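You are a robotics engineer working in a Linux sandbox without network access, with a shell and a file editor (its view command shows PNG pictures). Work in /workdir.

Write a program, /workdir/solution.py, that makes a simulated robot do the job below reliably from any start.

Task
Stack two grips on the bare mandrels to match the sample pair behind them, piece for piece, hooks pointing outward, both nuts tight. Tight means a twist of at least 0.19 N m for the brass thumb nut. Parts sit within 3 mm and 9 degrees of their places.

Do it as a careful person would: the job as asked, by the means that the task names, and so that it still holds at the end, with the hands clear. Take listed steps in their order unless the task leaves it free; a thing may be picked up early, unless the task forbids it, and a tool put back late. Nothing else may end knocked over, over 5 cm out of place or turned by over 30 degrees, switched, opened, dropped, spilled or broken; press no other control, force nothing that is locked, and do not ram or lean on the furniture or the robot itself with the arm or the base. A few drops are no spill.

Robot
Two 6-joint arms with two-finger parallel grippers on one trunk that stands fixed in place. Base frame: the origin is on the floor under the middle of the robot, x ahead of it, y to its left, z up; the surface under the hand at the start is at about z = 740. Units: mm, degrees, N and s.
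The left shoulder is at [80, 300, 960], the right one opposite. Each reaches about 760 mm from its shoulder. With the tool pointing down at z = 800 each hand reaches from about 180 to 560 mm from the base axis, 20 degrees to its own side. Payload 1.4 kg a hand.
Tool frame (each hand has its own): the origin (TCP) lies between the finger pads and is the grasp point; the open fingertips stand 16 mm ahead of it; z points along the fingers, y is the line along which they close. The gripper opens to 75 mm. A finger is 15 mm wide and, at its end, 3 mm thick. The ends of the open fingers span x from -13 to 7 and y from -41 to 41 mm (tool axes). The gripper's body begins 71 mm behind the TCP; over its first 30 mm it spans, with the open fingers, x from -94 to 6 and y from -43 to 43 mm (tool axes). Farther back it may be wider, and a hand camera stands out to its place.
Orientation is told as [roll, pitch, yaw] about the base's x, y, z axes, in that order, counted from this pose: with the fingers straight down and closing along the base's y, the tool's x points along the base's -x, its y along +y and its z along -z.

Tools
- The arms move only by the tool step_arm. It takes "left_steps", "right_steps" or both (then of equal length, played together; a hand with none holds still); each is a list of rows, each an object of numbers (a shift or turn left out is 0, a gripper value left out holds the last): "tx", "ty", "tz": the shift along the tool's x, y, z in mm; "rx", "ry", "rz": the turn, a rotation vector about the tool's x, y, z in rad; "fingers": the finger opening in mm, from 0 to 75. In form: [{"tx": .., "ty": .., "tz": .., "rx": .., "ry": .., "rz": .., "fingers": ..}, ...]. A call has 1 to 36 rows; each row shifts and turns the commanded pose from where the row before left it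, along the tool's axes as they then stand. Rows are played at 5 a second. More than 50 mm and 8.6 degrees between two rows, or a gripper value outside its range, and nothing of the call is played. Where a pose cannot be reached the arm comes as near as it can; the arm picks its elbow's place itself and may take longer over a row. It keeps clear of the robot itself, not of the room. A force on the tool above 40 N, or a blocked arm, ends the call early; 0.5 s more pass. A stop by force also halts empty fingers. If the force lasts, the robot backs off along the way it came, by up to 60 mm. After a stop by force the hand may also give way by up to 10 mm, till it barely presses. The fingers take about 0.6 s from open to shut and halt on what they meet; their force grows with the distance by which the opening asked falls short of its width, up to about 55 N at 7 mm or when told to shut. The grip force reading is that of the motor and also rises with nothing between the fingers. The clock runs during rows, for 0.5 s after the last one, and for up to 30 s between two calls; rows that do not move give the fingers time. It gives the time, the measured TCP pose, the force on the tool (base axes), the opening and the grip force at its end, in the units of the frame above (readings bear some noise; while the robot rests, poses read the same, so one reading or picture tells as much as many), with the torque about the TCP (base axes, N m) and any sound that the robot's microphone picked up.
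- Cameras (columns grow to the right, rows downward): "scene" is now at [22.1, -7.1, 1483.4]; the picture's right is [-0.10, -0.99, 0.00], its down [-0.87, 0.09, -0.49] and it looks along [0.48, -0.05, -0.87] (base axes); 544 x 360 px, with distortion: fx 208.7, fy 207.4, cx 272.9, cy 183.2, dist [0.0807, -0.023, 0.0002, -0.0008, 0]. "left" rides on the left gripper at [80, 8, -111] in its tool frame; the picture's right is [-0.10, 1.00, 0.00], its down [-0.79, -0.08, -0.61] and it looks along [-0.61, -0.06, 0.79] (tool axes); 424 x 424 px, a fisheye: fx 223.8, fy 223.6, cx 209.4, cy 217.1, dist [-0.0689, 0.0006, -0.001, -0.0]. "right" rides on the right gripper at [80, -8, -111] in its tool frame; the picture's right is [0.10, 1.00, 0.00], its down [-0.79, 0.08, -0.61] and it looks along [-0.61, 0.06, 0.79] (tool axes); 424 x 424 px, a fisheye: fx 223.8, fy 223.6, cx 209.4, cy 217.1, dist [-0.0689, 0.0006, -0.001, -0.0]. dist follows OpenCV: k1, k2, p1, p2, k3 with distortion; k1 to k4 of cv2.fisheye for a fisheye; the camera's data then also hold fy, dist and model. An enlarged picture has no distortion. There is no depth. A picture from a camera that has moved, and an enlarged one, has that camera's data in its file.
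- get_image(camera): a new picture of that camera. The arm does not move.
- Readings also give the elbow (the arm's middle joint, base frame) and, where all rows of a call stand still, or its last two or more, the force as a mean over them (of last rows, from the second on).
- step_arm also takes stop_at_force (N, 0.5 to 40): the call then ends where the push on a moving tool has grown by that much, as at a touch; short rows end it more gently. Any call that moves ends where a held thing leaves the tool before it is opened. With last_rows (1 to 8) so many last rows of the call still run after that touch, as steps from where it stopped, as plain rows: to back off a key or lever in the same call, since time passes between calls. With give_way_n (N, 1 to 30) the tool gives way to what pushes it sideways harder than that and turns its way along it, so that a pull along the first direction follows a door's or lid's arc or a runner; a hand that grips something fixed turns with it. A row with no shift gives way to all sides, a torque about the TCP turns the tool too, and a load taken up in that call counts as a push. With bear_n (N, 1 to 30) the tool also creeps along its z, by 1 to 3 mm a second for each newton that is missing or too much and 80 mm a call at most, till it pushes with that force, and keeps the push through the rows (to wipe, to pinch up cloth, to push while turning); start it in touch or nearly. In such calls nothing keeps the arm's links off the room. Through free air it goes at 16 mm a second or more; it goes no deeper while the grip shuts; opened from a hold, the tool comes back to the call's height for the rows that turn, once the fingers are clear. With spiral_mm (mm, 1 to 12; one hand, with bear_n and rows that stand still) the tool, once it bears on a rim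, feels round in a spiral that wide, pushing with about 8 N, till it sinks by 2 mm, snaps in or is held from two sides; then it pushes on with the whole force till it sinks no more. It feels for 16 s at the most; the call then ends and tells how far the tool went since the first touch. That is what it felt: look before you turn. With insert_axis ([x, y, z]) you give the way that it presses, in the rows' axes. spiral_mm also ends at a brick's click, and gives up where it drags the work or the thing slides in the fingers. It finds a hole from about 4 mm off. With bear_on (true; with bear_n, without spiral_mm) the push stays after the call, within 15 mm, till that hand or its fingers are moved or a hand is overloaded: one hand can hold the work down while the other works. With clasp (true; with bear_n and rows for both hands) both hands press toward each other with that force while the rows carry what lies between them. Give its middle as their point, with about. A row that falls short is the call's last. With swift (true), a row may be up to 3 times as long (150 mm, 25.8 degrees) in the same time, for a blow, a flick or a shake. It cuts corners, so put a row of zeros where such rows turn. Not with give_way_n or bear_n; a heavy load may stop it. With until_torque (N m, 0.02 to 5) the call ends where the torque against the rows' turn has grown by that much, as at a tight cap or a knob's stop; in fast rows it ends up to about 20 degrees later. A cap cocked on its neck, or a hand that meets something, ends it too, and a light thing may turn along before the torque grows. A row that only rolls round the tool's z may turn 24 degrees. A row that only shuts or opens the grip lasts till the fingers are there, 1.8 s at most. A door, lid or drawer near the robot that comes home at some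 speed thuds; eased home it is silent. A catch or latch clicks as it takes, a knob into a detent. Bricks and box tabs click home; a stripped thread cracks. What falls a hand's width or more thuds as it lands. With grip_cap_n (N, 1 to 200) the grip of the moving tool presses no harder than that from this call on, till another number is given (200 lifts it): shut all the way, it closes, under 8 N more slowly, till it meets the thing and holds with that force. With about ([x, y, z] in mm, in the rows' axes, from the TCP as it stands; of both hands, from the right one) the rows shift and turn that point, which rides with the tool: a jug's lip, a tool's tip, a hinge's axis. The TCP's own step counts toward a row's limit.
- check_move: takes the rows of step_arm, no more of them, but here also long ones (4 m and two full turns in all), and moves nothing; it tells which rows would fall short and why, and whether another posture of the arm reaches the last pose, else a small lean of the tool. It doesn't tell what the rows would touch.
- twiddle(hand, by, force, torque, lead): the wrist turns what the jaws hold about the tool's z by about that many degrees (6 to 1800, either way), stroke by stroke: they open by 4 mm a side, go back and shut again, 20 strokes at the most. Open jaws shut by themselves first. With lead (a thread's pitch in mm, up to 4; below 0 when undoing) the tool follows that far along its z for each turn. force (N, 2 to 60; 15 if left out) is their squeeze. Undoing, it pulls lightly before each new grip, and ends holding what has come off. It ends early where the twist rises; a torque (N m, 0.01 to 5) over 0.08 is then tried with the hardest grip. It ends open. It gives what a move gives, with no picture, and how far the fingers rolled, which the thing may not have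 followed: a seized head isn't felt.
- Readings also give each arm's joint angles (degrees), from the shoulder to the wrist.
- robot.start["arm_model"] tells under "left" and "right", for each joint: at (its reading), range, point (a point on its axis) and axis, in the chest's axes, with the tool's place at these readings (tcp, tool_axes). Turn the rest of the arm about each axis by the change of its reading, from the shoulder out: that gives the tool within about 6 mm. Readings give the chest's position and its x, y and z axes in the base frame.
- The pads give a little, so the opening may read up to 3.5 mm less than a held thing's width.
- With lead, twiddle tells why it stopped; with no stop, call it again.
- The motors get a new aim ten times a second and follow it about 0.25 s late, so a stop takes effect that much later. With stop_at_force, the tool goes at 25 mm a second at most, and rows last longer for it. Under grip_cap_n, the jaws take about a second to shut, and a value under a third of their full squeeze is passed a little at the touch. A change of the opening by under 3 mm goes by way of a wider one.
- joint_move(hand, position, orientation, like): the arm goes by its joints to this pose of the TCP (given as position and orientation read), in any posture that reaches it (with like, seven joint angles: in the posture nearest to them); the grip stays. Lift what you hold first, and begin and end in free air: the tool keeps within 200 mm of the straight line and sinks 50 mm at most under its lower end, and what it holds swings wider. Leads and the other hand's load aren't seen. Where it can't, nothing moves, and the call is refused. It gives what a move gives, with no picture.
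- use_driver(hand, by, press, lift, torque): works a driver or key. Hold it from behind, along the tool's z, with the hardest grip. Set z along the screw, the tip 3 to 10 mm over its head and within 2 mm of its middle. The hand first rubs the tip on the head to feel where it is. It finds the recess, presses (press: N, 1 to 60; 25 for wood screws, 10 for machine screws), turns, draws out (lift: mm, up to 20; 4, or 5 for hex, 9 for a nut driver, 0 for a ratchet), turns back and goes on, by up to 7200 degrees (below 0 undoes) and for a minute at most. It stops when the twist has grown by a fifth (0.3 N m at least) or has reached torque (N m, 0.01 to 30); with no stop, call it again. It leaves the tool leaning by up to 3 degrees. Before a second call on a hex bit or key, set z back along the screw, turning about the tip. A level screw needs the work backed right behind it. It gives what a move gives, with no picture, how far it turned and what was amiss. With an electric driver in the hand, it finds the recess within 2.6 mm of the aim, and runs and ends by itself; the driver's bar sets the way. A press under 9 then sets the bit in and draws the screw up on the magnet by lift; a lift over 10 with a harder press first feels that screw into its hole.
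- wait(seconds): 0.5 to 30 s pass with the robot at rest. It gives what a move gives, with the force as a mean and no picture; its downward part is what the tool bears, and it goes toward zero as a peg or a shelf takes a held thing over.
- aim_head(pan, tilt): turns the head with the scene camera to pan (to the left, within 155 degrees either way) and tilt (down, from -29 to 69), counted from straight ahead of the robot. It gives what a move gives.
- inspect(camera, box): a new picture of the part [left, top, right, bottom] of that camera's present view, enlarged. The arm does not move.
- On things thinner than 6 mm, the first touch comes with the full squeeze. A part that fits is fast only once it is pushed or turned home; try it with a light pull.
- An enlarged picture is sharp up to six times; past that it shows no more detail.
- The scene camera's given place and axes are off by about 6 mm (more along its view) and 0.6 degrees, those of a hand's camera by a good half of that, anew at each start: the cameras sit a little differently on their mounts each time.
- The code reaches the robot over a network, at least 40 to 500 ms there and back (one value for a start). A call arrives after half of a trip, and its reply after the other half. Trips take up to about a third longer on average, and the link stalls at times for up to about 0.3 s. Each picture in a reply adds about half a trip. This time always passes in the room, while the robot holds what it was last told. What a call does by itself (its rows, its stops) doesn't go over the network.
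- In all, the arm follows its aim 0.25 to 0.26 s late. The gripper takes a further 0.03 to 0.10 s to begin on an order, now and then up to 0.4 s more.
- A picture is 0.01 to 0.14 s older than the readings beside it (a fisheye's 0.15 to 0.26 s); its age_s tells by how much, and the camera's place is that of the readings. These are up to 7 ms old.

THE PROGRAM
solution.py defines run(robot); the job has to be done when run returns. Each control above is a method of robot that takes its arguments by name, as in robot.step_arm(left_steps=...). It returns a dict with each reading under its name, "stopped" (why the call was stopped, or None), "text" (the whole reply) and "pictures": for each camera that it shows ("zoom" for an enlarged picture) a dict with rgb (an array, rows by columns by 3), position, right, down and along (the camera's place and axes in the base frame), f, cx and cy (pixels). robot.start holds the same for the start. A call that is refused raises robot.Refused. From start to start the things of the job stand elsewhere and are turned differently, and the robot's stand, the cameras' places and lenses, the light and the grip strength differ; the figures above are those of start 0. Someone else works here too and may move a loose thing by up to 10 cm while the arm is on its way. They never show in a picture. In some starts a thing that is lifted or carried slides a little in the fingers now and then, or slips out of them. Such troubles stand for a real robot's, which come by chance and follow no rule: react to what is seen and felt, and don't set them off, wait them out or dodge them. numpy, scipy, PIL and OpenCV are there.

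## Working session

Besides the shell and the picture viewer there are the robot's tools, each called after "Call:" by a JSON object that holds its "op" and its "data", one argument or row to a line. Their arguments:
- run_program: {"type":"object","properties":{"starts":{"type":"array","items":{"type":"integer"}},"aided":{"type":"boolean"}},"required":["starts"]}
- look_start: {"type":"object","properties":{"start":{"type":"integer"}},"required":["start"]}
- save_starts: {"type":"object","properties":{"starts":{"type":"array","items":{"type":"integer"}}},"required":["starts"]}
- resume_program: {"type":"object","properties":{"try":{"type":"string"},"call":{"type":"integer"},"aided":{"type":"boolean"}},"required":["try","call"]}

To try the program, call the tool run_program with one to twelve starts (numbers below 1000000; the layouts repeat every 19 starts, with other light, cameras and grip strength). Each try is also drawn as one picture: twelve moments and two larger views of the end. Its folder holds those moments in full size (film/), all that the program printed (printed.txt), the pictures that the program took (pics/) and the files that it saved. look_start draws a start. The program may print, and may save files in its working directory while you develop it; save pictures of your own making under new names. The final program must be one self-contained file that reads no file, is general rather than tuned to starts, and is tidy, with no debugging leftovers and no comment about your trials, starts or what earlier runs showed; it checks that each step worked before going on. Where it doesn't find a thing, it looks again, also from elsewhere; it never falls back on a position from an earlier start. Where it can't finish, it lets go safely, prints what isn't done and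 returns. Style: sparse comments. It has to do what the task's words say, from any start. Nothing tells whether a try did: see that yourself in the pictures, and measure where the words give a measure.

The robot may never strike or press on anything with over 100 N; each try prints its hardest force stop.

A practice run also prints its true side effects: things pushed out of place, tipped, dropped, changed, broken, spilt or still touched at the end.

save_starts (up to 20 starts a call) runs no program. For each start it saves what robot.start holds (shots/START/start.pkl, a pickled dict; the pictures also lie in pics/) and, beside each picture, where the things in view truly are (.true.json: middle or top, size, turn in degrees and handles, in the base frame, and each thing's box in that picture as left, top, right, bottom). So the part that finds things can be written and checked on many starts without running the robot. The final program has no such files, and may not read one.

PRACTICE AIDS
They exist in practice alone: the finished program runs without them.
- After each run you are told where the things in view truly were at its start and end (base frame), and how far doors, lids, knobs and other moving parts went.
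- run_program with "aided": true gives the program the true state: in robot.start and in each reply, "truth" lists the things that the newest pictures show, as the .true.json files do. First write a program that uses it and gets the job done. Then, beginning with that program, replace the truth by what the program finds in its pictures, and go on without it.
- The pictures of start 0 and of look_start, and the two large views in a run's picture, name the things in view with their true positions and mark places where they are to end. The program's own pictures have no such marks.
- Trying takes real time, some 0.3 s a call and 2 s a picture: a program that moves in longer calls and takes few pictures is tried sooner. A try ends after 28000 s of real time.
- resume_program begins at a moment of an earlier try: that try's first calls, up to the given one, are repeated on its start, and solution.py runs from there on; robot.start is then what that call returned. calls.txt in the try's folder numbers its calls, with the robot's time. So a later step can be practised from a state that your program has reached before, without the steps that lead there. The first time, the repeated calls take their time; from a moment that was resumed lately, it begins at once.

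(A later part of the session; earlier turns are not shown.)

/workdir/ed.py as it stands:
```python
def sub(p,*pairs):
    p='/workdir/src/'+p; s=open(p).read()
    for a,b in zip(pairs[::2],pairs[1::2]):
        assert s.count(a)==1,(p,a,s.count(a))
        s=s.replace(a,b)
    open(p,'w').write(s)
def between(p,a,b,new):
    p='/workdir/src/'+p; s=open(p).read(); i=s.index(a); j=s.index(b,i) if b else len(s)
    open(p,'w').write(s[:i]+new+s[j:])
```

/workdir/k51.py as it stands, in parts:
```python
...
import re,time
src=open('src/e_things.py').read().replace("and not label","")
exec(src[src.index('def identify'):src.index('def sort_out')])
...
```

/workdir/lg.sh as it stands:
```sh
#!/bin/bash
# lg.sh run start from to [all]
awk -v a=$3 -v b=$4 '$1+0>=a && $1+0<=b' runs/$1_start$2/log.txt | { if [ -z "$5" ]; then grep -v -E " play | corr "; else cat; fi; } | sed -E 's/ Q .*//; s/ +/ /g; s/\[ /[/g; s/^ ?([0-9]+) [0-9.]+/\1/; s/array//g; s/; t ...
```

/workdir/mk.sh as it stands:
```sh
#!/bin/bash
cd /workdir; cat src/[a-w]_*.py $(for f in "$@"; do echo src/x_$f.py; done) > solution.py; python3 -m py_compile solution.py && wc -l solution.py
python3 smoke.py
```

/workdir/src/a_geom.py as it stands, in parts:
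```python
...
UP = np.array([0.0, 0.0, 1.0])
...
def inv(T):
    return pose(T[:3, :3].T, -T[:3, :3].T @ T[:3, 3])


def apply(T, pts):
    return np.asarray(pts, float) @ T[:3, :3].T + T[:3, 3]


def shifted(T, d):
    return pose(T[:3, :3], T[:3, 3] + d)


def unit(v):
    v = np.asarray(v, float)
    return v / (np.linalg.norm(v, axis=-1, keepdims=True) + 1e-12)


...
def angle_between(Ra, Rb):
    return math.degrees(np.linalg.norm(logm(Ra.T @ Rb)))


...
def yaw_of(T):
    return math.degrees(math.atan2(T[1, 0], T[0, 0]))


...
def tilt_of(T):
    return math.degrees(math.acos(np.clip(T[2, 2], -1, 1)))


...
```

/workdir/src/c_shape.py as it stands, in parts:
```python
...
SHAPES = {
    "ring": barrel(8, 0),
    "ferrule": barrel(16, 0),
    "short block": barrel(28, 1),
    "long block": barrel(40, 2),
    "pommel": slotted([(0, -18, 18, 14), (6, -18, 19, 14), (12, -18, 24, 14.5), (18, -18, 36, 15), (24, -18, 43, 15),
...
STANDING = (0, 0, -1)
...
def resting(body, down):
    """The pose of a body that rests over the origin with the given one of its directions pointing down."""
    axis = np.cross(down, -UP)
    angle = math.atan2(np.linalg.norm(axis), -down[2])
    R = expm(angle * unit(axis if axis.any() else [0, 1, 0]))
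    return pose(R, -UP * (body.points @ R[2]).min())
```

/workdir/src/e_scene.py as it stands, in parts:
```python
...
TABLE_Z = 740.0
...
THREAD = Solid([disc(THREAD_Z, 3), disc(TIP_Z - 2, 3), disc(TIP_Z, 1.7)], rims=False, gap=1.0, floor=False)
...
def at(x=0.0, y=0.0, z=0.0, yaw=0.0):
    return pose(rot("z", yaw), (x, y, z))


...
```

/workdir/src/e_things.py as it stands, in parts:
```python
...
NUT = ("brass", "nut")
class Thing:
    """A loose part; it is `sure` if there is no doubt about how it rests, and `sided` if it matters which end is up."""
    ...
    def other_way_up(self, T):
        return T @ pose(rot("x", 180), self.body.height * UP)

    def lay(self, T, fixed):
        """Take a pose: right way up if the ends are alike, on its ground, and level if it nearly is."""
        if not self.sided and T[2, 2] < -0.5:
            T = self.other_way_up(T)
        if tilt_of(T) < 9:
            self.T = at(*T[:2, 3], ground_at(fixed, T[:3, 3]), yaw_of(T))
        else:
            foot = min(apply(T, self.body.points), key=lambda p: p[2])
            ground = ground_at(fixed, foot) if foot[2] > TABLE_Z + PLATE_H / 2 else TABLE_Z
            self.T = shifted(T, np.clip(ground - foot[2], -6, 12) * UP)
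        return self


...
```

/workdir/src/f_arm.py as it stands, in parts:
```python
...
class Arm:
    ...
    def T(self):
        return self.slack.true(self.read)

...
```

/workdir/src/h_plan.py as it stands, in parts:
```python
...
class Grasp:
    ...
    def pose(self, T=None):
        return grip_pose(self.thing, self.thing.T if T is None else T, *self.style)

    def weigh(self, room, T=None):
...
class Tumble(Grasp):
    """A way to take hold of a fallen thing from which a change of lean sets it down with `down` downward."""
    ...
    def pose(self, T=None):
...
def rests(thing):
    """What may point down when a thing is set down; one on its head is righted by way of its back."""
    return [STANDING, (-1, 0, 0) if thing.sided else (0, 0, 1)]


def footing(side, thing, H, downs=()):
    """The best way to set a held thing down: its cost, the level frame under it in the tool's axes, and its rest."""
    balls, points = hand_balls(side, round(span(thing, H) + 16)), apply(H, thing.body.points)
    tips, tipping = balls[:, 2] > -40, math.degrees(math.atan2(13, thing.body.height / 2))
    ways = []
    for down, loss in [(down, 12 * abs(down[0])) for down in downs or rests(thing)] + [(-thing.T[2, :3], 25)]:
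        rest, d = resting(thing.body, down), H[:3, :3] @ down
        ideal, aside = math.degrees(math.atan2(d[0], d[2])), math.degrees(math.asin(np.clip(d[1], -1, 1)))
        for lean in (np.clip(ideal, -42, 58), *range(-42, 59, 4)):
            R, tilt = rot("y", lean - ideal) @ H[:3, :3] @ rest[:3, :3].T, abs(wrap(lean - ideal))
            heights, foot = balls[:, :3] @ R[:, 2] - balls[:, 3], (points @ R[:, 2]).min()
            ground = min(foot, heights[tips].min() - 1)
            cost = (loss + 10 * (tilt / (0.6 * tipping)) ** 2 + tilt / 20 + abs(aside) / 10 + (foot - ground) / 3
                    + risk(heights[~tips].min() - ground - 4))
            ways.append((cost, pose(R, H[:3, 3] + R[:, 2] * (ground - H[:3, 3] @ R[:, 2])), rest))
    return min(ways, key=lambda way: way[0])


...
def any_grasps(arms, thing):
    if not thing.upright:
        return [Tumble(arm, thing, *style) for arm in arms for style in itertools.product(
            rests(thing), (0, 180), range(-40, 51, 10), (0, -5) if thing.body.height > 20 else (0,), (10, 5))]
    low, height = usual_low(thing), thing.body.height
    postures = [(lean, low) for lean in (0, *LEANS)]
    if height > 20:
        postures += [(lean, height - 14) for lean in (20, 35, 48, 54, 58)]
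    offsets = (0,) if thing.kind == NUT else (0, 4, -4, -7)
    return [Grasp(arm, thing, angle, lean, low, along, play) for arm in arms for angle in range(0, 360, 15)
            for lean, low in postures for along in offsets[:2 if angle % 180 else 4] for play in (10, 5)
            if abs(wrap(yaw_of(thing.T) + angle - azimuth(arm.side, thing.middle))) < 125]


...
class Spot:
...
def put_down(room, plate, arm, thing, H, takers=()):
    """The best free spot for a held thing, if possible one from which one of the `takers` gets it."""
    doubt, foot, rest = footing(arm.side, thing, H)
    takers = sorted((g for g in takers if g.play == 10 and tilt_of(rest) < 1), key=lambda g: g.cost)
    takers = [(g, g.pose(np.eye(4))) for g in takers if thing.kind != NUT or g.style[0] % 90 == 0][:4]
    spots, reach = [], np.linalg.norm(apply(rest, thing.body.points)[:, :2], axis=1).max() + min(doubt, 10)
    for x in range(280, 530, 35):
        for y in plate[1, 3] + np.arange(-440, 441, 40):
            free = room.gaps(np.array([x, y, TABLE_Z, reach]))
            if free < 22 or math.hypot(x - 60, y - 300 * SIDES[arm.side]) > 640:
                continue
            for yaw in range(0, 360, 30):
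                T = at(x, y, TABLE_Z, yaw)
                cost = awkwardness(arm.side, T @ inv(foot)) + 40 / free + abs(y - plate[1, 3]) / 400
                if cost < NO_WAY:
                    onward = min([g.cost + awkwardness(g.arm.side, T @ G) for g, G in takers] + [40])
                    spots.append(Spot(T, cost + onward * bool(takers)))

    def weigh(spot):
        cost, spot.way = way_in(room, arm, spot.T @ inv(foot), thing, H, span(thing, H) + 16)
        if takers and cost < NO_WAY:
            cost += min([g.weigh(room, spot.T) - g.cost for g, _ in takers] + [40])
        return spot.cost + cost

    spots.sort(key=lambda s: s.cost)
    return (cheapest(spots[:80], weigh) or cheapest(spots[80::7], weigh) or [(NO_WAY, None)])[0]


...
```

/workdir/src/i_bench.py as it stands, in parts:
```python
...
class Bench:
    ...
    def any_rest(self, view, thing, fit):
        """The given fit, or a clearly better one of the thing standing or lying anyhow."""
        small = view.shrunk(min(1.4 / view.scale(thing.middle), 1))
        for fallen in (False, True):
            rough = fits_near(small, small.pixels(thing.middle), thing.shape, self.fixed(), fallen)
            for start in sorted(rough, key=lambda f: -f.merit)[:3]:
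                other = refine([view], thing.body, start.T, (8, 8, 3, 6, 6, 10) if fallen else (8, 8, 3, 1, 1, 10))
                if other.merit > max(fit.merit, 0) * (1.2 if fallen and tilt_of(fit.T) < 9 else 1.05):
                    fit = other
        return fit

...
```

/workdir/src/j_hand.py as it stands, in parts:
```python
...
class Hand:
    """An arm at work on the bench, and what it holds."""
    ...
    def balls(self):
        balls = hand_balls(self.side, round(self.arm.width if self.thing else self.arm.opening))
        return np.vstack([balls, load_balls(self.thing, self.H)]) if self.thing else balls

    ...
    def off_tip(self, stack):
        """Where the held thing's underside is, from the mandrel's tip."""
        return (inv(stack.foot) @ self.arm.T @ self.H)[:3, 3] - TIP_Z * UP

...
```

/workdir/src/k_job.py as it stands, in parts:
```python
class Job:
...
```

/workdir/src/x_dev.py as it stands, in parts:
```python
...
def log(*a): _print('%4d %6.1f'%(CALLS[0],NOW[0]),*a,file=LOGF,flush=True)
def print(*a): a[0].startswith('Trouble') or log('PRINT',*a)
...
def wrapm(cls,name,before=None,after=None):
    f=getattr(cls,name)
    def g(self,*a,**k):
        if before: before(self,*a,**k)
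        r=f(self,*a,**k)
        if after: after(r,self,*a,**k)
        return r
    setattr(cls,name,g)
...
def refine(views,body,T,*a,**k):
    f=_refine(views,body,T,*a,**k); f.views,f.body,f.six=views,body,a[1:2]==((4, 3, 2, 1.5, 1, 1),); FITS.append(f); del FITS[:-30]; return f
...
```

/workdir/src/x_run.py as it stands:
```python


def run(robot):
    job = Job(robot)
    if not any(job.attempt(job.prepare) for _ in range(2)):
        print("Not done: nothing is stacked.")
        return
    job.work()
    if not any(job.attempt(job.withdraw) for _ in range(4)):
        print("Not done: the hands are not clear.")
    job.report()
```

```bash
cd /workdir && python3 - <<'E'
import sys; sys.path.insert(0,'/workdir')
from ed import *
sub('h_plan.py',
'''    tips, tipping = balls[:, 2] > -40, math.degrees(math.atan2(13, thing.body.height / 2))
    ways = []
''','''    tips, size, ways = balls[:, 2] > -40, np.ptp(thing.body.points, axis=0), []
''',
'''        rest, d = resting(thing.body, down), H[:3, :3] @ down
''','''        rest, d = resting(thing.body, down), H[:3, :3] @ down
        tipping = math.degrees(math.atan2(26, size[2]) if abs(down[2]) > 0.5 else math.atan2(0.7 * size[2], size[0]))
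''')
sub('e_things.py',
'''        if not self.sided and T[2, 2] < -0.5:
''','''        if self.shape != "pommel" and T[:3, 2] @ (self.T[:3, 2] if self.sided else UP) < -0.5:
''')
E
export OMP_NUM_THREADS=1; (python3 fake.py uv 19 21 > /tmp/f1.txt) & (python3 fake.py uv 20 22 > /tmp/f2.txt); wait; cat /tmp/f1.txt /tmp/f2.txt | awk '/FLIP/{p=1} p||/^[0-9]/{print} /^[0-9]/{p=0}' | grep -A1 -E "nut|FLIP|^[0-9]" | grep -v -E "^--|ring|block|pommel|ferrule|screw" | cut -c1-120
```

```text
   FLIP
   put doubt 25.0 tilt 180
r brass nut (706,-285) (0, 40, 3.5, 0) p10 c7.6
r brass nut (280,0) (((-1, 0, 0), 0, 50, 0), 'TUMBLE 180') p10 c20.6
   put doubt 16.5 tilt 90
r brass nut (350,-79) (((0, 0, -1), 180, -30, 0), 'TUMBLE 90') p10 c5.4
   put doubt 3.0 tilt 0
l brass nut (350,40) (75, 25, 3.5, 0) p10 c1.1
   FLIP
   put doubt 75.5 tilt 90
l brass nut (350,80) (((0, 0, -1), 180, -30, 0), 'TUMBLE 90') p10 c5.4
   put doubt 3.0 tilt 0
l brass nut (315,-119) (180, 25, 3.5, 0) p10 c1.1
19 [9, 8] picks 30 retries 0 sim 1020 s cpu 43 
   FLIP
   put doubt 25.0 tilt 180
r brass nut (676,-308) (0, 35, 3.5, 0) p10 c5.1
r brass nut (315,50) (((-1, 0, 0), 0, 50, 0), 'TUMBLE 180') p10 c18.8
   put doubt 16.4 tilt 90
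r brass nut (315,-69) (((0, 0, -1), 180, -30, 0), 'TUMBLE 90') p10 c5.6
   put doubt 2.9 tilt 0
r brass nut (315,130) (180, 30, 3.5, 0) p10 c1.3
   FLIP
   put doubt 55.8 tilt 90
r brass nut (349,-69) (((0, 0, -1), 180, -30, 0), 'TUMBLE 90') p10 c5.5
   put doubt 3.0 tilt 0
r brass nut (315,130) (180, 30, 3.5, 0) p10 c1.3
21 [9, 8] picks 30 retries 0 sim 965 s cpu 45 
   FLIP
   put doubt 25.0 tilt 180
r brass nut (570,-78) (30, 25, 3.5, 0) p10 c0.4
   put doubt 0.0 tilt 0
l brass nut (490,14) (0, 20, 3.5, 0) p10 c1.0
l brass nut (349,14) (((-1, 0, 0), 0, 50, 0), 'TUMBLE 180') p10 c19.0
   put doubt 16.4 tilt 90
l brass nut (350,494) (((0, 0, -1), 180, -10, 0), 'TUMBLE 90') p10 c11.4
   put doubt 9.4 tilt 0
l brass nut (490,54) (180, 20, 3.5, 0) p10 c0.7
   FLIP
   put doubt 99.4 tilt 90
l brass nut (350,494) (((0, 0, -1), 180, -10, 0), 'TUMBLE 90') p10 c11.4
   put doubt 9.4 tilt 0
l brass nut (490,54) (180, 20, 3.5, 0) p10 c0.7
20 [9, 8] picks 28 retries 0 sim 923 s cpu 54 
   FLIP
   put doubt 75.5 tilt 90
r brass nut (586,-199) (15, 20, 3.5, 0) p10 c0.1
   put doubt 0.0 tilt 0
l brass nut (350,86) (270, 25, 3.5, 0) p10 c1.1
l brass nut (420,286) (((0, 0, -1), 0, 30, 0), 'TUMBLE 90') p10 c11.2
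   put doubt 7.8 tilt 0
r brass nut (314,46) (180, 30, 3.5, 0) p10 c1.4
   FLIP
   put doubt 55.8 tilt 90
r brass nut (420,-273) (((0, 0, -1), 180, -30, 0), 'TUMBLE 90') p10 c5.7
   put doubt 3.0 tilt 0
r brass nut (315,126) (180, 30, 3.5, 0) p10 c1.3
22 [9, 8] picks 33 retries 0 sim 1141 s cpu 56 
```

```bash
cd /workdir && python3 - <<'E'
import sys; sys.path.insert(0,'/workdir')
from ed import *
sub('c_shape.py','''unit(axis if axis.any() else [0, 1, 0])''','''unit(axis if np.abs(axis).max() > 1e-6 else [0, 1, 0])''')
E
cat > /tmp/t.py <<'E'
from dev import *
class A: side='left'
for name,kind,T,down in (('head',NUT,at(350,200,740)@resting(SHAPES['nut'],(0,0,1)),(-1,0,0)),('rim',NUT,at(350,200,740)@resting(SHAPES['nut'],(-1,0,0)),STANDING)):
    t=Thing(kind,T); t.sided=True
    for angle in (0,180):
        for lean in (-40,-30,30,40,50):
            g=Tumble(A,t,down,angle,lean,0,10); H=inv(g.pose())@T
            c,foot,rest=footing('left',t,H,[down])
            X=inv(foot)@H; pts=apply(X,t.body.points)
            if c<25: print(name,angle,lean,'cost %.1f'%c,'drop %.1f'%pts[:,2].min(),'tilt',round(angle_between(X[:3,:3],rest[:3,:3])),'centre in tool',apply(H,[0,0,6]),'hand tilt %.0f'%(180-tilt_of(inv(foot))))
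E
PYTHONPATH=. python3 /tmp/t.py
```

```text
Traceback (most recent call last):
  File "/tmp/t.py", line 1, in <module>
    from dev import *
  File "/workdir/dev.py", line 2, in <module>
    for f in sorted(glob.glob('/workdir/src/[a-w]_*.py')): exec(compile(open(f).read(),f,'exec'))
                                                           ~~~~^^^^^^^^^^^^^^^^^^^^^^^^^^^^^^^^^^
  File "/workdir/src/a_geom.py", line 8, in <module>
    import cv2
ModuleNotFoundError: No module named 'cv2'
```

```bash
cd /workdir && echo "PP=$PYTHONPATH"; cp /tmp/t.py t_tmp.py && python3 t_tmp.py
```

```text
head 0 50 cost 16.5 drop -0.0 tilt 6 centre in tool [ 4.96  0.   13.16] hand tilt 34
head 180 -40 cost 13.6 drop 0.0 tilt 0 centre in tool [-3.75 -0.   13.47] hand tilt 50
head 180 -30 cost 21.6 drop 0.0 tilt 10 centre in tool [-2.81 -0.   13.87] hand tilt 50
rim 0 30 cost 7.8 drop -0.0 tilt 30 centre in tool [0. 0. 9.] hand tilt 30
rim 0 40 cost 4.3 drop 0.7 tilt 20 centre in tool [0.02 0.   9.02] hand tilt 30
rim 0 50 cost 2.4 drop 2.3 tilt 10 centre in tool [-0.  0.  9.] hand tilt 30
rim 180 -40 cost 1.9 drop 4.2 tilt 4 centre in tool [-0. -0.  9.] hand tilt 46
rim 180 -30 cost 3.0 drop 2.5 tilt 14 centre in tool [-0. -0.  9.] hand tilt 46
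```

```bash
cd /workdir && rm t_tmp.py && cat > src/x_flip.py <<'E'

_ot=Hand.on_thread
def on_thread(h,s):
    z=h.off_tip(s)[2]; log('ON THREAD? z %.1f'%z,[(t['tilt'],t['centre']) for t in TRUTH[0] if 'nut' in t['name']])
    return _ot(h,s)
Hand.on_thread=on_thread
Hand.screw=lambda h,s,*a:setattr(s,'tight',True)
Job.clear_early=lambda j:False
_prep=Job.prepare
def prepare(j):
    _prep(j)
    for s in j.bench.stacks: s.kinds=[NUT]; s.seat=lambda k:128
    for t in j.bench.things:
        if t.kind==NUT: t.sided,t.T=True,t.other_way_up(t.T)
Job.prepare=prepare
wrapm(Hand,'pick',lambda h,g:log('   TRUE nuts',[(t['tilt'],t['centre']) for t in TRUTH[0] if 'nut' in t['name']]))
def bstate(B): return None
CAP=900
E
./mk.sh run dev go flip
```

```text
2421 solution.py
undefined: set()
unknown attrs: set()
smoke ok
   0    0.0 /tmp/smoke
```

Call:
{"op": "run_program", "data": {
  "starts": [19,20,21,22],
  "aided": true
}}

```text
start 19: the program ran to its end; ended at 901 s after 369 calls; force stops 0; side effects: none; picture: runs/037_start19/film.png
truly, at the start (base frame, mm): brass ferrule middle [578.0, 15.0, 748.0], turned 123.0 degrees; black horn ring middle [673.0, -214.0, 744.0], turned -156.0 degrees; white bone ring middle [550.0, -107.0, 744.0], turned 37.0 degrees; dark grip block middle [399.0, -75.0, 760.0], turned 84.0 degrees; white bone ring middle [345.0, -464.0, 744.0], turned 78.0 degrees; black horn ring middle [292.0, 237.0, 744.0], turned -147.0 degrees; dark hooked pommel middle [396.0, 93.0, 756.0], turned -99.0 degrees; brass end ring middle [334.0, -386.0, 744.0], turned -64.0 degrees; steel ferrule middle [450.0, 367.0, 748.0], turned -29.0 degrees; red resin ring middle [566.0, -249.0, 744.0], turned 13.0 degrees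; pale grip block middle [557.0, 262.0, 754.0], turned -148.0 degrees; black horn ring middle [429.0, -176.0, 744.0], turned 177.0 degrees; pale grip block middle [355.0, -4.0, 754.0], turned 156.0 degrees; red resin ring middle [308.0, -294.0, 744.0], turned 115.0 degrees; pale hooked pommel middle [560.0, 380.0, 756.0], turned 64.0 degrees; brass thumb nut middle [438.0, -340.0, 746.0], turned 30.0 degrees
truly, at the end (base frame, mm): brass ferrule middle [578.0, 15.0, 748.0], turned 123.0 degrees; black horn ring middle [673.0, -214.0, 744.0], turned -156.0 degrees; white bone ring middle [550.0, -107.0, 744.0], turned 37.0 degrees; dark grip block middle [399.0, -75.0, 760.0], turned 84.0 degrees; white bone ring middle [345.0, -464.0, 744.0], turned 78.0 degrees; black horn ring middle [292.0, 237.0, 744.0], turned -147.0 degrees; dark hooked pommel middle [396.0, 93.0, 756.0], turned -99.0 degrees; brass end ring middle [334.0, -386.0, 744.0], turned -64.0 degrees; steel ferrule middle [450.0, 367.0, 748.0], turned -29.0 degrees; red resin ring middle [566.0, -249.0, 744.0], turned 13.0 degrees; pale grip block middle [557.0, 262.0, 754.0], turned -148.0 degrees; black horn ring middle [429.0, -176.0, 744.0], turned 177.0 degrees; pale grip block middle [355.0, -4.0, 754.0], turned 156.0 degrees; red resin ring middle [308.0, -294.0, 744.0], turned 115.0 degrees; pale hooked pommel middle [560.0, 380.0, 756.0], turned 64.0 degrees; brass thumb nut middle [495.0, 60.0, 896.0], turned -113.0 degrees

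start 20: the program ran to its end; ended at 1183 s after 808 calls; force stops 0; side effects: gr nut a is still touched; picture: runs/037_start20/film.png
truly, at the start (base frame, mm): brass ferrule middle [270.0, 704.0, 748.0], turned 173.0 degrees; black horn ring middle [306.0, 244.0, 744.0], turned 35.0 degrees; white bone ring middle [583.0, 362.0, 744.0], turned -55.0 degrees; dark grip block middle [452.0, 116.0, 760.0], turned 105.0 degrees; white bone ring middle [297.0, -25.0, 744.0], turned -166.0 degrees; black horn ring middle [392.0, 578.0, 744.0], turned -92.0 degrees; dark hooked pommel middle [275.0, 471.0, 756.0], turned 80.0 degrees; brass end ring middle [497.0, -137.0, 744.0], turned -12.0 degrees; steel ferrule middle [333.0, 321.0, 748.0], turned -172.0 degrees; red resin ring middle [315.0, 99.0, 744.0], turned 42.0 degrees; pale grip block middle [473.0, 464.0, 754.0], turned 3.0 degrees; black horn ring middle [554.0, 248.0, 744.0], turned -39.0 degrees; pale grip block middle [504.0, 368.0, 754.0], turned -92.0 degrees; red resin ring middle [662.0, 105.0, 744.0], turned 80.0 degrees; pale hooked pommel middle [461.0, 619.0, 756.0], turned 145.0 degrees; brass thumb nut middle [394.0, 71.0, 746.0], turned -91.0 degrees
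truly, at the end (base frame, mm): brass ferrule middle [270.0, 704.0, 748.0], turned 173.0 degrees; black horn ring middle [306.0, 244.0, 744.0], turned 35.0 degrees; white bone ring middle [583.0, 362.0, 744.0], turned -55.0 degrees; dark grip block middle [452.0, 116.0, 760.0], turned 105.0 degrees; white bone ring middle [297.0, -25.0, 744.0], turned -166.0 degrees; black horn ring middle [392.0, 578.0, 744.0], turned -92.0 degrees; dark hooked pommel middle [275.0, 471.0, 756.0], turned 80.0 degrees; brass end ring middle [497.0, -137.0, 744.0], turned -12.0 degrees; steel ferrule middle [333.0, 321.0, 748.0], turned -172.0 degrees; red resin ring middle [315.0, 99.0, 744.0], turned 42.0 degrees; pale grip block middle [473.0, 464.0, 754.0], turned 3.0 degrees; black horn ring middle [554.0, 248.0, 744.0], turned -39.0 degrees; pale grip block middle [504.0, 368.0, 754.0], turned -92.0 degrees; red resin ring middle [662.0, 105.0, 744.0], turned 80.0 degrees; pale hooked pommel middle [461.0, 619.0, 756.0], turned 145.0 degrees; brass thumb nut middle [292.0, 570.0, 746.0], turned -60.0 degrees

start 21: the program ran to its end; ended at 833 s after 546 calls; force stops 0; side effects: none; picture: runs/037_start21/film.png
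truly, at the start (base frame, mm): brass ferrule middle [494.0, -150.0, 748.0], turned 10.0 degrees; black horn ring middle [595.0, -192.0, 744.0], turned 175.0 degrees; white bone ring middle [487.0, 175.0, 744.0], turned -179.0 degrees; dark grip block middle [413.0, 8.0, 760.0], turned 10.0 degrees; white bone ring middle [650.0, -128.0, 744.0], turned 69.0 degrees; black horn ring middle [476.0, 335.0, 744.0], turned -24.0 degrees; dark hooked pommel middle [358.0, 270.0, 756.0], turned -157.0 degrees; brass end ring middle [634.0, -387.0, 744.0], turned 97.0 degrees; steel ferrule middle [351.0, -4.0, 748.0], turned -73.0 degrees; red resin ring middle [600.0, 22.0, 744.0], turned -95.0 degrees; pale grip block middle [530.0, 254.0, 754.0], turned -19.0 degrees; black horn ring middle [315.0, -231.0, 744.0], turned -107.0 degrees; pale grip block middle [575.0, -62.0, 754.0], turned -177.0 degrees; red resin ring middle [299.0, -114.0, 744.0], turned 179.0 degrees; pale hooked pommel middle [561.0, 177.0, 756.0], turned -115.0 degrees; brass thumb nut middle [415.0, -385.0, 746.0], turned -103.0 degrees
truly, at the end (base frame, mm): brass ferrule middle [494.0, -150.0, 748.0], turned 10.0 degrees; black horn ring middle [595.0, -192.0, 744.0], turned 175.0 degrees; white bone ring middle [487.0, 175.0, 744.0], turned -179.0 degrees; dark grip block middle [413.0, 8.0, 760.0], turned 10.0 degrees; white bone ring middle [650.0, -128.0, 744.0], turned 69.0 degrees; black horn ring middle [476.0, 335.0, 744.0], turned -24.0 degrees; dark hooked pommel middle [358.0, 270.0, 756.0], turned -157.0 degrees; brass end ring middle [634.0, -387.0, 744.0], turned 97.0 degrees; steel ferrule middle [351.0, -4.0, 748.0], turned -73.0 degrees; red resin ring middle [600.0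, 22.0, 744.0], turned -95.0 degrees; pale grip block middle [530.0, 254.0, 754.0], turned -19.0 degrees; black horn ring middle [315.0, -231.0, 744.0], turned -107.0 degrees; pale grip block middle [575.0, -62.0, 754.0], turned -177.0 degrees; red resin ring middle [299.0, -114.0, 744.0], turned 179.0 degrees; pale hooked pommel middle [561.0, 177.0, 756.0], turned -115.0 degrees; brass thumb nut middle [495.0, 60.0, 896.0], turned 4.0 degrees

start 22: the program ran to its end; ended at 470 s after 280 calls; force stops 0; side effects: none; picture: runs/037_start22/film.png
truly, at the start (base frame, mm): brass ferrule middle [480.0, 327.0, 748.0], turned -134.0 degrees; black horn ring middle [598.0, -328.0, 744.0], turned -4.0 degrees; white bone ring middle [287.0, 253.0, 744.0], turned -46.0 degrees; dark grip block middle [311.0, -324.0, 760.0], turned -66.0 degrees; white bone ring middle [260.0, -137.0, 744.0], turned -91.0 degrees; black horn ring middle [491.0, 394.0, 744.0], turned 149.0 degrees; dark hooked pommel middle [355.0, 148.0, 756.0], turned -78.0 degrees; steel ferrule middle [626.0, 348.0, 748.0], turned -33.0 degrees; red resin ring middle [386.0, 17.0, 744.0], turned 23.0 degrees; pale grip block middle [557.0, 325.0, 754.0], turned 101.0 degrees; black horn ring middle [607.0, -96.0, 744.0], turned -43.0 degrees; pale grip block middle [640.0, 235.0, 754.0], turned 53.0 degrees; red resin ring middle [585.0, 34.0, 744.0], turned -46.0 degrees; pale hooked pommel middle [559.0, 158.0, 756.0], turned 43.0 degrees; brass thumb nut middle [508.0, -199.0, 746.0], turned -52.0 degrees; brass thumb nut middle [595.0, -196.0, 746.0], turned -71.0 degrees
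truly, at the end (base frame, mm): brass ferrule middle [480.0, 327.0, 748.0], turned -134.0 degrees; black horn ring middle [598.0, -328.0, 744.0], turned -4.0 degrees; white bone ring middle [287.0, 253.0, 744.0], turned -46.0 degrees; dark grip block middle [311.0, -324.0, 760.0], turned -66.0 degrees; white bone ring middle [260.0, -137.0, 744.0], turned -91.0 degrees; black horn ring middle [491.0, 394.0, 744.0], turned 149.0 degrees; dark hooked pommel middle [355.0, 148.0, 756.0], turned -78.0 degrees; brass end ring middle [702.0, -253.0, 744.0], turned 25.0 degrees; steel ferrule middle [626.0, 348.0, 748.0], turned -33.0 degrees; red resin ring middle [386.0, 17.0, 744.0], turned 23.0 degrees; pale grip block middle [557.0, 325.0, 754.0], turned 101.0 degrees; black horn ring middle [607.0, -96.0, 744.0], turned -43.0 degrees; pale grip block middle [640.0, 235.0, 754.0], turned 53.0 degrees; red resin ring middle [585.0, 34.0, 744.0], turned -46.0 degrees; pale hooked pommel middle [559.0, 158.0, 756.0], turned 43.0 degrees; brass thumb nut middle [495.0, 110.0, 896.0], turned 51.0 degrees
```

```bash
cd /workdir; for s in 19 20 21 22; do echo "=== $s"; W=110 ./lg.sh 037 $s 0 1400 | grep -E "PICK|put at|ON THREAD|TROUBLE|threaded|!!|END|CRASH" | sed -E 's/ way .*//; s/brass nut //' | head -34; done
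```

```text
=== 19
29 PICK right [427.8 -339.3] 0 TUMBLE ((-1, 0, 0), 180, 10, 0) 10
45 put at [278.7 78.3] tilt 179 False
46 PICK left [278.7 78.3] 70 TUMBLE ((-1, 0, 0), 0, 50, 0) 10
52 PICK right [272.7 73.3] -0 TUMBLE ((0, 0, -1), 0, 10, 0) 10
56 PICK left [277.7 75.7] -1 TUMBLE ((0, 0, -1), 0, 10, 0) 10
59 PICK left [274.5 75.8] -1 TUMBLE ((0, 0, -1), 0, 10, 0) 10
62 PICK right [274.2 75.5] -1 TUMBLE ((0, 0, -1), 180, 10, 0) 10
65 PICK right [279. 76.6] -1 TUMBLE ((0, 0, -1), 180, 10, 0) 10
67 PICK right [274.9 75.4] -2 TUMBLE ((0, 0, -1), 180, 20, 0) 10
74 PICK left [276.8 75.4] -2 TUMBLE ((0, 0, -1), 0, 0, 0) 10
77 PICK left [273.2 76.8] 1 TUMBLE ((-1, 0, 0), 180, -10, 0) 10
92 put at [417.8 241.2] tilt 179 False
92 PICK left [417.8 241.2] 43 TUMBLE ((-1, 0, 0), 180, 10, 0) 10
107 put at [278.5 -77.7] tilt 180 False
108 PICK right [278.5 -77.7] -65 TUMBLE ((-1, 0, 0), 0, 50, 0) 10
127 put at [421.1 -278.7] tilt 90 False
127 PICK right [421.1 -278.7] -90 TUMBLE ((0, 0, -1), 180, -30, 0) 10
144 put at [280.9 122.8] tilt 0 False
144 PICK right [280.9 122.8] -120 (180, 25, 3.5, 0) 10
153 !! None stopped in row 5 (right hand): the held thing left the tool
153 TROUBLE the right arm stopped: stopped in row 5 (right hand): the held thing left the tool
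154 !! None stopped in row 1 (right hand): the held thing left the tool
165 PICK right [278.4 118.7] -0 (75, 25, 3.5, 0) 10
185 ON THREAD? z -18.0 [(180, [495.0, -60.0, 889.0])]
185 threaded False
192 put at [279.6 78.6] tilt 180 False
192 PICK right [706.2 -285.8] 0 (0, 44, 3.5, 0) 10
207 put at [315.5 163.8] tilt 0 True
207 PICK right [315.5 163.8] 60 (0, 25, 3.5, 0) 10
293 ON THREAD? z -11.5 [(180, [290.0, 76.0, 746.0])]
296 threaded True
296 PICK right [279.6 78.6] -120 TUMBLE ((-1, 0, 0), 0, 50, 0) 10
312 put at [418.4 -279.1] tilt 90 False
312 PICK right [418.4 -279.1] -91 TUMBLE ((0, 0, -1), 180, -20, 0) 10
=== 20
31 PICK left [406.9 64. ] -0 TUMBLE ((0, 0, -1), 180, 10, 0) 10
34 PICK left [402.5 63.6] -0 TUMBLE ((0, 0, -1), 0, 10, 0) 10
36 PICK left [403.5 64. ] -1 TUMBLE ((0, 0, -1), 0, 10, 0) 10
42 PICK right [404.9 64.1] -2 TUMBLE ((0, 0, -1), 0, 20, 0) 10
46 PICK left [400.5 60.3] 2 TUMBLE ((0, 0, -1), 180, 10, 0) 10
49 PICK left [403. 61.9] 2 TUMBLE ((-1, 0, 0), 180, 10, 0) 10
65 put at [314.1 573.7] tilt 179 False
65 PICK left [314.1 573.7] 34 TUMBLE ((-1, 0, 0), 180, 10, 0) 10
83 put at [313.5 573. ] tilt 180 False
83 PICK left [313.5 573. ] 51 TUMBLE ((-1, 0, 0), 180, 10, 0) 10
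98 put at [311.9 572.2] tilt 179 False
98 PICK left [311.9 572.2] 58 TUMBLE ((-1, 0, 0), 180, 10, 0) 10
113 put at [313.1 573.5] tilt 179 False
113 PICK left [313.1 573.5] 62 TUMBLE ((-1, 0, 0), 180, 10, 0) 10
128 put at [313. 572.9] tilt 179 False
128 PICK left [313. 572.9] 53 TUMBLE ((-1, 0, 0), 180, 10, 0) 10
143 put at [312.9 572.6] tilt 179 False
143 PICK left [312.9 572.6] 53 TUMBLE ((-1, 0, 0), 180, 10, 0) 10
158 put at [312.6 570.5] tilt 179 False
158 PICK left [312.6 570.5] 47 TUMBLE ((-1, 0, 0), 180, 10, 0) 10
175 put at [315.1 573.1] tilt 179 False
175 PICK left [315.1 573.1] 52 TUMBLE ((-1, 0, 0), 180, 10, 0) 10
190 put at [312.7 573.3] tilt 179 False
190 PICK left [312.7 573.3] 56 TUMBLE ((-1, 0, 0), 180, 10, 0) 10
205 put at [313.3 573.7] tilt 179 False
205 PICK left [313.3 573.7] 50 TUMBLE ((-1, 0, 0), 180, 10, 0) 10
220 put at [311.4 571.8] tilt 180 False
220 PICK left [311.4 571.8] 45 TUMBLE ((-1, 0, 0), 180, 10, 0) 10
235 put at [313.4 573.8] tilt 180 False
235 PICK left [313.4 573.8] 45 TUMBLE ((-1, 0, 0), 180, 10, 0) 10
250 put at [314.1 572.8] tilt 180 False
250 PICK left [314.1 572.8] 53 TUMBLE ((-1, 0, 0), 180, 10, 0) 10
265 put at [314.6 573.4] tilt 180 False
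265 PICK left [314.6 573.4] 62 TUMBLE ((-1, 0, 0), 180, 10, 0) 10
=== 21
31 PICK right [421.6 -373.2] -0 TUMBLE ((-1, 0, 0), 180, 10, 0) 10
49 put at [279.5 87.4] tilt 179 False
50 PICK left [279.5 87.4] 69 TUMBLE ((-1, 0, 0), 0, 50, 0) 10
69 put at [346.8 89.7] tilt 90 False
70 PICK right [346.8 89.7] 60 TUMBLE ((0, 0, -1), 0, 50, 0) 10
89 put at [387.8 -148.6] tilt 0 False
90 PICK left [387.8 -148.6] -60 (0, 25, 3.5, 0) 10
140 ON THREAD? z -20.2 [(179, [495.0, 60.0, 887.0])]
140 threaded False
147 put at [278.9 -27.2] tilt 180 False
147 PICK left [278.9 -27.2] 120 TUMBLE ((-1, 0, 0), 0, 50, 0) 10
164 put at [351.3 89.7] tilt 90 False
165 PICK right [351.3 89.7] 60 TUMBLE ((0, 0, -1), 0, 50, 0) 10
182 put at [384.2 -149.6] tilt 0 False
183 PICK left [384.2 -149.6] -60 (0, 30, 3.5, 0) 10
292 ON THREAD? z -11.2 [(0, [495.0, 60.0, 896.0])]
295 threaded True
296 PICK right [675.9 -308. ] 0 TUMBLE ((-1, 0, 0), 180, 40, 0) 10
314 put at [315.6 131.5] tilt 180 False
314 PICK right [315.6 131.5] 48 TUMBLE ((-1, 0, 0), 180, 20, 0) 10
329 put at [278.6 89.4] tilt 179 False
330 PICK left [278.6 89.4] 61 TUMBLE ((-1, 0, 0), 0, 50, 0) 10
351 put at [354.3 89.4] tilt 90 False
352 PICK right [354.3 89.4] 61 TUMBLE ((0, 0, -1), 0, 50, 0) 10
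370 put at [455.2 -309.5] tilt 0 False
370 PICK right [455.2 -309.5] 90 (270, 25, 3.5, 0) 10
421 ON THREAD? z -19.1 [(0, [495.0, 60.0, 896.0])]
421 threaded False
428 put at [316. 131.5] tilt 180 False
428 PICK right [316. 131.5] -120 TUMBLE ((-1, 0, 0), 0, 50, 0) 10
444 put at [421.1 -311. ] tilt 90 False
444 PICK right [421.1 -311. ] 90 TUMBLE ((0, 0, -1), 180, -30, 0) 10
460 put at [317.3 131.9] tilt 0 False
460 PICK right [317.3 131.9] -120 (180, 30, 3.5, 0) 10
=== 22
29 PICK right [500.3 -202.2] 0 TUMBLE ((-1, 0, 0), 180, 10, 0) 10
46 put at [278.4 45.8] tilt 180 False
46 PICK right [278.4 45.8] 53 TUMBLE ((-1, 0, 0), 180, 10, 0) 10
61 put at [278.9 45.4] tilt 179 False
61 PICK right [278.9 45.4] 69 TUMBLE ((0, 0, -1), 180, 10, 0) 10
76 put at [278.9 45. ] tilt 179 False
76 PICK right [278.9 45. ] 73 TUMBLE ((0, 0, -1), 180, 10, 0) 10
85 TROUBLE something is in the hand's
95 PICK right [587. -198.9] 0 (15, 30, 3.5, 0) 10
119 ON THREAD? z -12.5 [(0, [296.0, 47.0, 746.0])]
122 threaded True
123 PICK left [287.2 43.5] -0 (300, 25, 3.5, 0) 10
133 !! None stopped in row 5 (left hand): the held thing left the tool
133 TROUBLE the left arm stopped: stopped in row 5 (left hand): the held thing left the tool
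144 PICK left [284.9 47.2] -0 (285, 25, 3.5, 0) 10
243 threaded False
250 put at [351.1 -113.5] tilt 0 True
250 PICK left [351.1 -113.5] 30 (270, 25, 3.5, 0) 10
272 ON THREAD? z -11.0 [(0, [495.0, 110.0, 896.0])]
275 threaded True
280 END real 447 [(1, True), (1, True)]
```

```bash
cd /workdir && python3 - <<'E'
import sys; sys.path.insert(0,'/workdir')
from ed import *
sub('h_plan.py',
'''        return [Tumble(arm, thing, *style) for arm in arms for style in itertools.product(
            rests(thing), (0, 180), range(-40, 51, 10), (0, -5) if thing.body.height > 20 else (0,), (10, 5))]
''','''        downs = [down for down in rests(thing) if abs(thing.T[2, :3] @ down) < 0.99]
        return [Tumble(arm, thing, *style) for arm in arms for style in itertools.product(
            downs, (0, 180), range(-40, 51, 10), (0, -5) if thing.body.height > 20 else (0,), (10, 5))]
''',
'''    """The best free spot for a held thing, if possible one from which one of the `takers` gets it."""
    doubt, foot, rest = footing(arm.side, thing, H)
    takers = sorted((g for g in takers if g.play == 10 and tilt_of(rest) < 1), key=lambda g: g.cost)
    takers = [(g, g.pose(np.eye(4))) for g in takers if thing.kind != NUT or g.style[0] % 90 == 0][:4]
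''','''    """The best free spot for a held thing: one from which it can be righted, or one of the `takers` gets it."""
    doubt, foot, rest = footing(arm.side, thing, H)
    put = copy.copy(thing).lay(shifted(rest, TABLE_Z * UP), [])
    if not put.upright:
        takers = any_grasps([arm], put)
    elif thing.kind == NUT:
        takers = [g for g in takers if g.style[0] % 90 == 0]
    lie = shifted(put.T, -TABLE_Z * UP)
    takers = [(g, g.pose(lie)) for g in sorted(takers, key=lambda g: g.cost) if g.play == 10][:4]
''',
'''g.weigh(room, spot.T) - g.cost''','''g.weigh(room, spot.T @ lie) - g.cost''')
sub('i_bench.py',
'''                other = refine([view], thing.body, start.T, (8, 8, 3, 6, 6, 10) if fallen else (8, 8, 3, 1, 1, 10))
''','''                T = start.T @ at(yaw=yaw_of(inv(start.T) @ thing.T) if thing.kind == NUT else 0)
                other = refine([view], thing.body, T, (8, 8, 3, 6, 6, 10) if fallen else (8, 8, 3, 1, 1, 10))
''')
E
grep -n "def yaw_of" -A4 src/a_geom.py; grep -n "def tilt_of" -A3 src/a_geom.py; grep -n "def alike" -A4 src/a_geom.py
```

```text
79:def yaw_of(T):
80-    return math.degrees(math.atan2(T[1, 0], T[0, 0]))
81-
82-
83-def heading_of(T):
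88:def tilt_of(T):
89-    return math.degrees(math.acos(np.clip(T[2, 2], -1, 1)))
90-
91-
75:def alike(A, B, distance, angle):
76-    return np.linalg.norm((A - B)[:3, 3]) < distance and angle_between(A[:3, :3], B[:3, :3]) < angle
77-
78-
79-def yaw_of(T):
```

```bash
cd /workdir && export OMP_NUM_THREADS=1; (timeout 560 python3 fake.py ufv 19 21 23 25 27 > /tmp/f1.txt 2>&1) & (timeout 560 python3 fake.py ufv 20 22 24 26 28 > /tmp/f2.txt 2>&1); wait; cat /tmp/f1.txt /tmp/f2.txt | grep -E "^[0-9]|Error|Trace"; cat /tmp/f1.txt /tmp/f2.txt | grep "put doubt" | awk '{d=int($3/5)*5; c[d" tilt "$5]++} END{for(k in c) print k, c[k]}' | sort -n
```

```text
19 [9, 8] picks 34 retries 0 sim 1149 s cpu 80 
21 [9, 8] picks 36 retries 0 sim 1148 s cpu 90 
23 [9, 8] picks 33 retries 0 sim 1109 s cpu 46 
25 [9, 8] picks 34 retries 0 sim 1094 s cpu 64 
27 [9, 8] picks 37 retries 0 sim 1138 s cpu 77 
20 [9, 8] picks 35 retries 0 sim 1136 s cpu 91 
22 [9, 8] picks 38 retries 0 sim 1332 s cpu 84 
24 [9, 8] picks 40 retries 0 sim 1272 s cpu 81 
26 [9, 8] picks 30 retries 0 sim 999 s cpu 49 
28 [9, 8] picks 34 retries 0 sim 1151 s cpu 52 
0 tilt 0 124
5 tilt 0 2
10 tilt 90 3
15 tilt 90 20
25 tilt 180 21
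25 tilt 90 4
```

```bash
cd /workdir && ./mk.sh run && sed -n 1,94p src/a_geom.py && cat src/b_cam.py && awk 'length>120{print FILENAME": "FNR": "length}' src/[a-w]_*.py src/x_run.py; python3 - <<'E'
import ast,re,collections
s=open('/workdir/solution.py').read(); t=ast.parse(s)
names=collections.Counter(re.findall(r'[A-Za-z_]\w*',s))
defs=[n.name for n in ast.walk(t) if isinstance(n,(ast.FunctionDef,ast.ClassDef))]
defs+=[x.id for n in t.body if isinstance(n,ast.Assign) for tg in n.targets for x in ast.walk(tg) if isinstance(x,ast.Name)]
defs+=[a.asname or a.name for n in t.body if isinstance(n,(ast.Import,ast.ImportFrom)) for a in n.names]
print('used once:',[d for d in defs if names[d]<2])
st=collections.Counter(n.attr for n in ast.walk(t) if isinstance(n,ast.Attribute) and isinstance(n.ctx,ast.Store))
ld=collections.Counter(n.attr for n in ast.walk(t) if isinstance(n,ast.Attribute) and isinstance(n.ctx,ast.Load))
print('stored, never read:',[a for a in st if not ld[a]])
E
```

```text
2289 solution.py
undefined: set()
unknown attrs: set()
smoke ok
   0    0.0 /tmp/smoke

import collections
import copy
import functools
import heapq
import itertools
import math

import cv2
import numpy as np
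from scipy import ndimage, optimize, spatial
from scipy.spatial.transform import Rotation

SIDES = {"left": 1.0, "right": -1.0}
UP = np.array([0.0, 0.0, 1.0])
DOWN_TOOL = np.diag([-1.0, 1.0, -1.0])


# ---------------------------------------------------------------- geometry

def rot(axis, deg):
    c, s = math.cos(math.radians(deg)), math.sin(math.radians(deg))
    if axis == "x":
        return np.array([[1, 0, 0], [0, c, -s], [0, s, c]])
    if axis == "y":
        return np.array([[c, 0, s], [0, 1, 0], [-s, 0, c]])
    return np.array([[c, -s, 0], [s, c, 0], [0, 0, 1]])


def expm(v):
    return cv2.Rodrigues(np.asarray(v, float).reshape(3, 1))[0]


def logm(R):
    return Rotation.from_matrix(R).as_rotvec()


def pose(R=None, p=(0, 0, 0)):
    T = np.eye(4)
    if R is not None:
        T[:3, :3] = R
    T[:3, 3] = p
    return T


def squared(R):
    u, _, vt = np.linalg.svd(R)
    return u @ vt


def inv(T):
    return pose(T[:3, :3].T, -T[:3, :3].T @ T[:3, 3])


def apply(T, pts):
    return np.asarray(pts, float) @ T[:3, :3].T + T[:3, 3]


def shifted(T, d):
    return pose(T[:3, :3], T[:3, 3] + d)


def unit(v):
    v = np.asarray(v, float)
    return v / (np.linalg.norm(v, axis=-1, keepdims=True) + 1e-12)


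def wrap(a, period=360.0):
    return (a + period / 2) % period - period / 2


def angle_between(Ra, Rb):
    return math.degrees(np.linalg.norm(logm(Ra.T @ Rb)))


def alike(A, B, distance, angle):
    return np.linalg.norm((A - B)[:3, 3]) < distance and angle_between(A[:3, :3], B[:3, :3]) < angle


def yaw_of(T):
    return math.degrees(math.atan2(T[1, 0], T[0, 0]))


def heading_of(T):
    """The level direction square to a pose's y axis."""
    return math.degrees(math.atan2(-T[0, 1], T[1, 1]))


def tilt_of(T):
    return math.degrees(math.acos(np.clip(T[2, 2], -1, 1)))


def tool_axes(heading, lean=0.0):
    """Fingers down, then leant by `lean` toward `heading`; they close across the heading."""
    return rot("z", heading) @ rot("y", -lean) @ DOWN_TOOL


# ----------------------------------------------------------------- cameras

class Lens:
    def __init__(self, pic):
        self.fx, self.fy = pic["f"], pic.get("fy", pic["f"])
        self.cx, self.cy = pic["cx"], pic["cy"]
        self.model, self.k = pic.get("model"), pic.get("dist")
        self.h, self.w = pic["rgb"].shape[:2]

    def project(self, d):
        """Pixels of points given in the camera's own frame."""
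        d = np.asarray(d, float)
        k = self.k
        if self.model == "fisheye":
            r = np.hypot(d[..., 0], d[..., 1]) + 1e-9
            t = np.arctan2(r, d[..., 2])
            g = t * (1 + k[0] * t ** 2 + k[1] * t ** 4 + k[2] * t ** 6 + k[3] * t ** 8) / r
            x, y = d[..., 0] * g, d[..., 1] * g
        else:
            z = np.maximum(d[..., 2], 1e-3)
            x, y = d[..., 0] / z, d[..., 1] / z
            if self.model == "radial":
                r2 = np.minimum(x * x + y * y, 3.0)
                g = 1 + k[0] * r2 + k[1] * r2 ** 2 + k[4] * r2 ** 3
                x, y = (x * g + 2 * k[2] * x * y + k[3] * (r2 + 2 * x * x),
                        y * g + 2 * k[3] * x * y + k[2] * (r2 + 2 * y * y))
        return np.stack([self.cx + self.fx * x, self.cy + self.fy * y], -1)

    def holds(self, uv, border=0.0):
        return ((uv[..., 0] >= border) & (uv[..., 0] <= self.w - 1 - border)
                & (uv[..., 1] >= border) & (uv[..., 1] <= self.h - 1 - border))


def camera_pose(pic):
    return pose(squared(np.array([pic["right"], pic["down"], pic["along"]]).T), pic["position"])


def brightened(frames):
    """The mean of some underexposed frames, as it would look with more light."""
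    rgb = np.mean(frames, 0) / 255
    light = cv2.GaussianBlur(np.where(rgb < 0.04, rgb / 12.92, ((rgb + 0.055) / 1.055) ** 2.4), (0, 0), 0.6)
    light = np.clip(0.4 * light / (np.percentile(light, 90) + 1e-6), 0.003, 1)
    return 255 * (1.055 * light ** (1 / 2.4) - 0.055)


def picture(robot, camera, box=None):
    """A camera's whole picture, or a part of it enlarged."""
    def take():
        reply = robot.inspect(camera=camera, box=box) if box else robot.get_image(camera=camera)
        return reply["pictures"]["zoom" if box else camera]

    pic = take()
    if np.percentile(pic["rgb"], 90) > 60:
        return pic
    return {**pic, "rgb": brightened([pic["rgb"]] + [take()["rgb"] for _ in range(3)])}
src/h_plan.py: 344: 121
src/i_bench.py: 90: 121
used once: ['run']
stored, never read: ['force', 'length']
```

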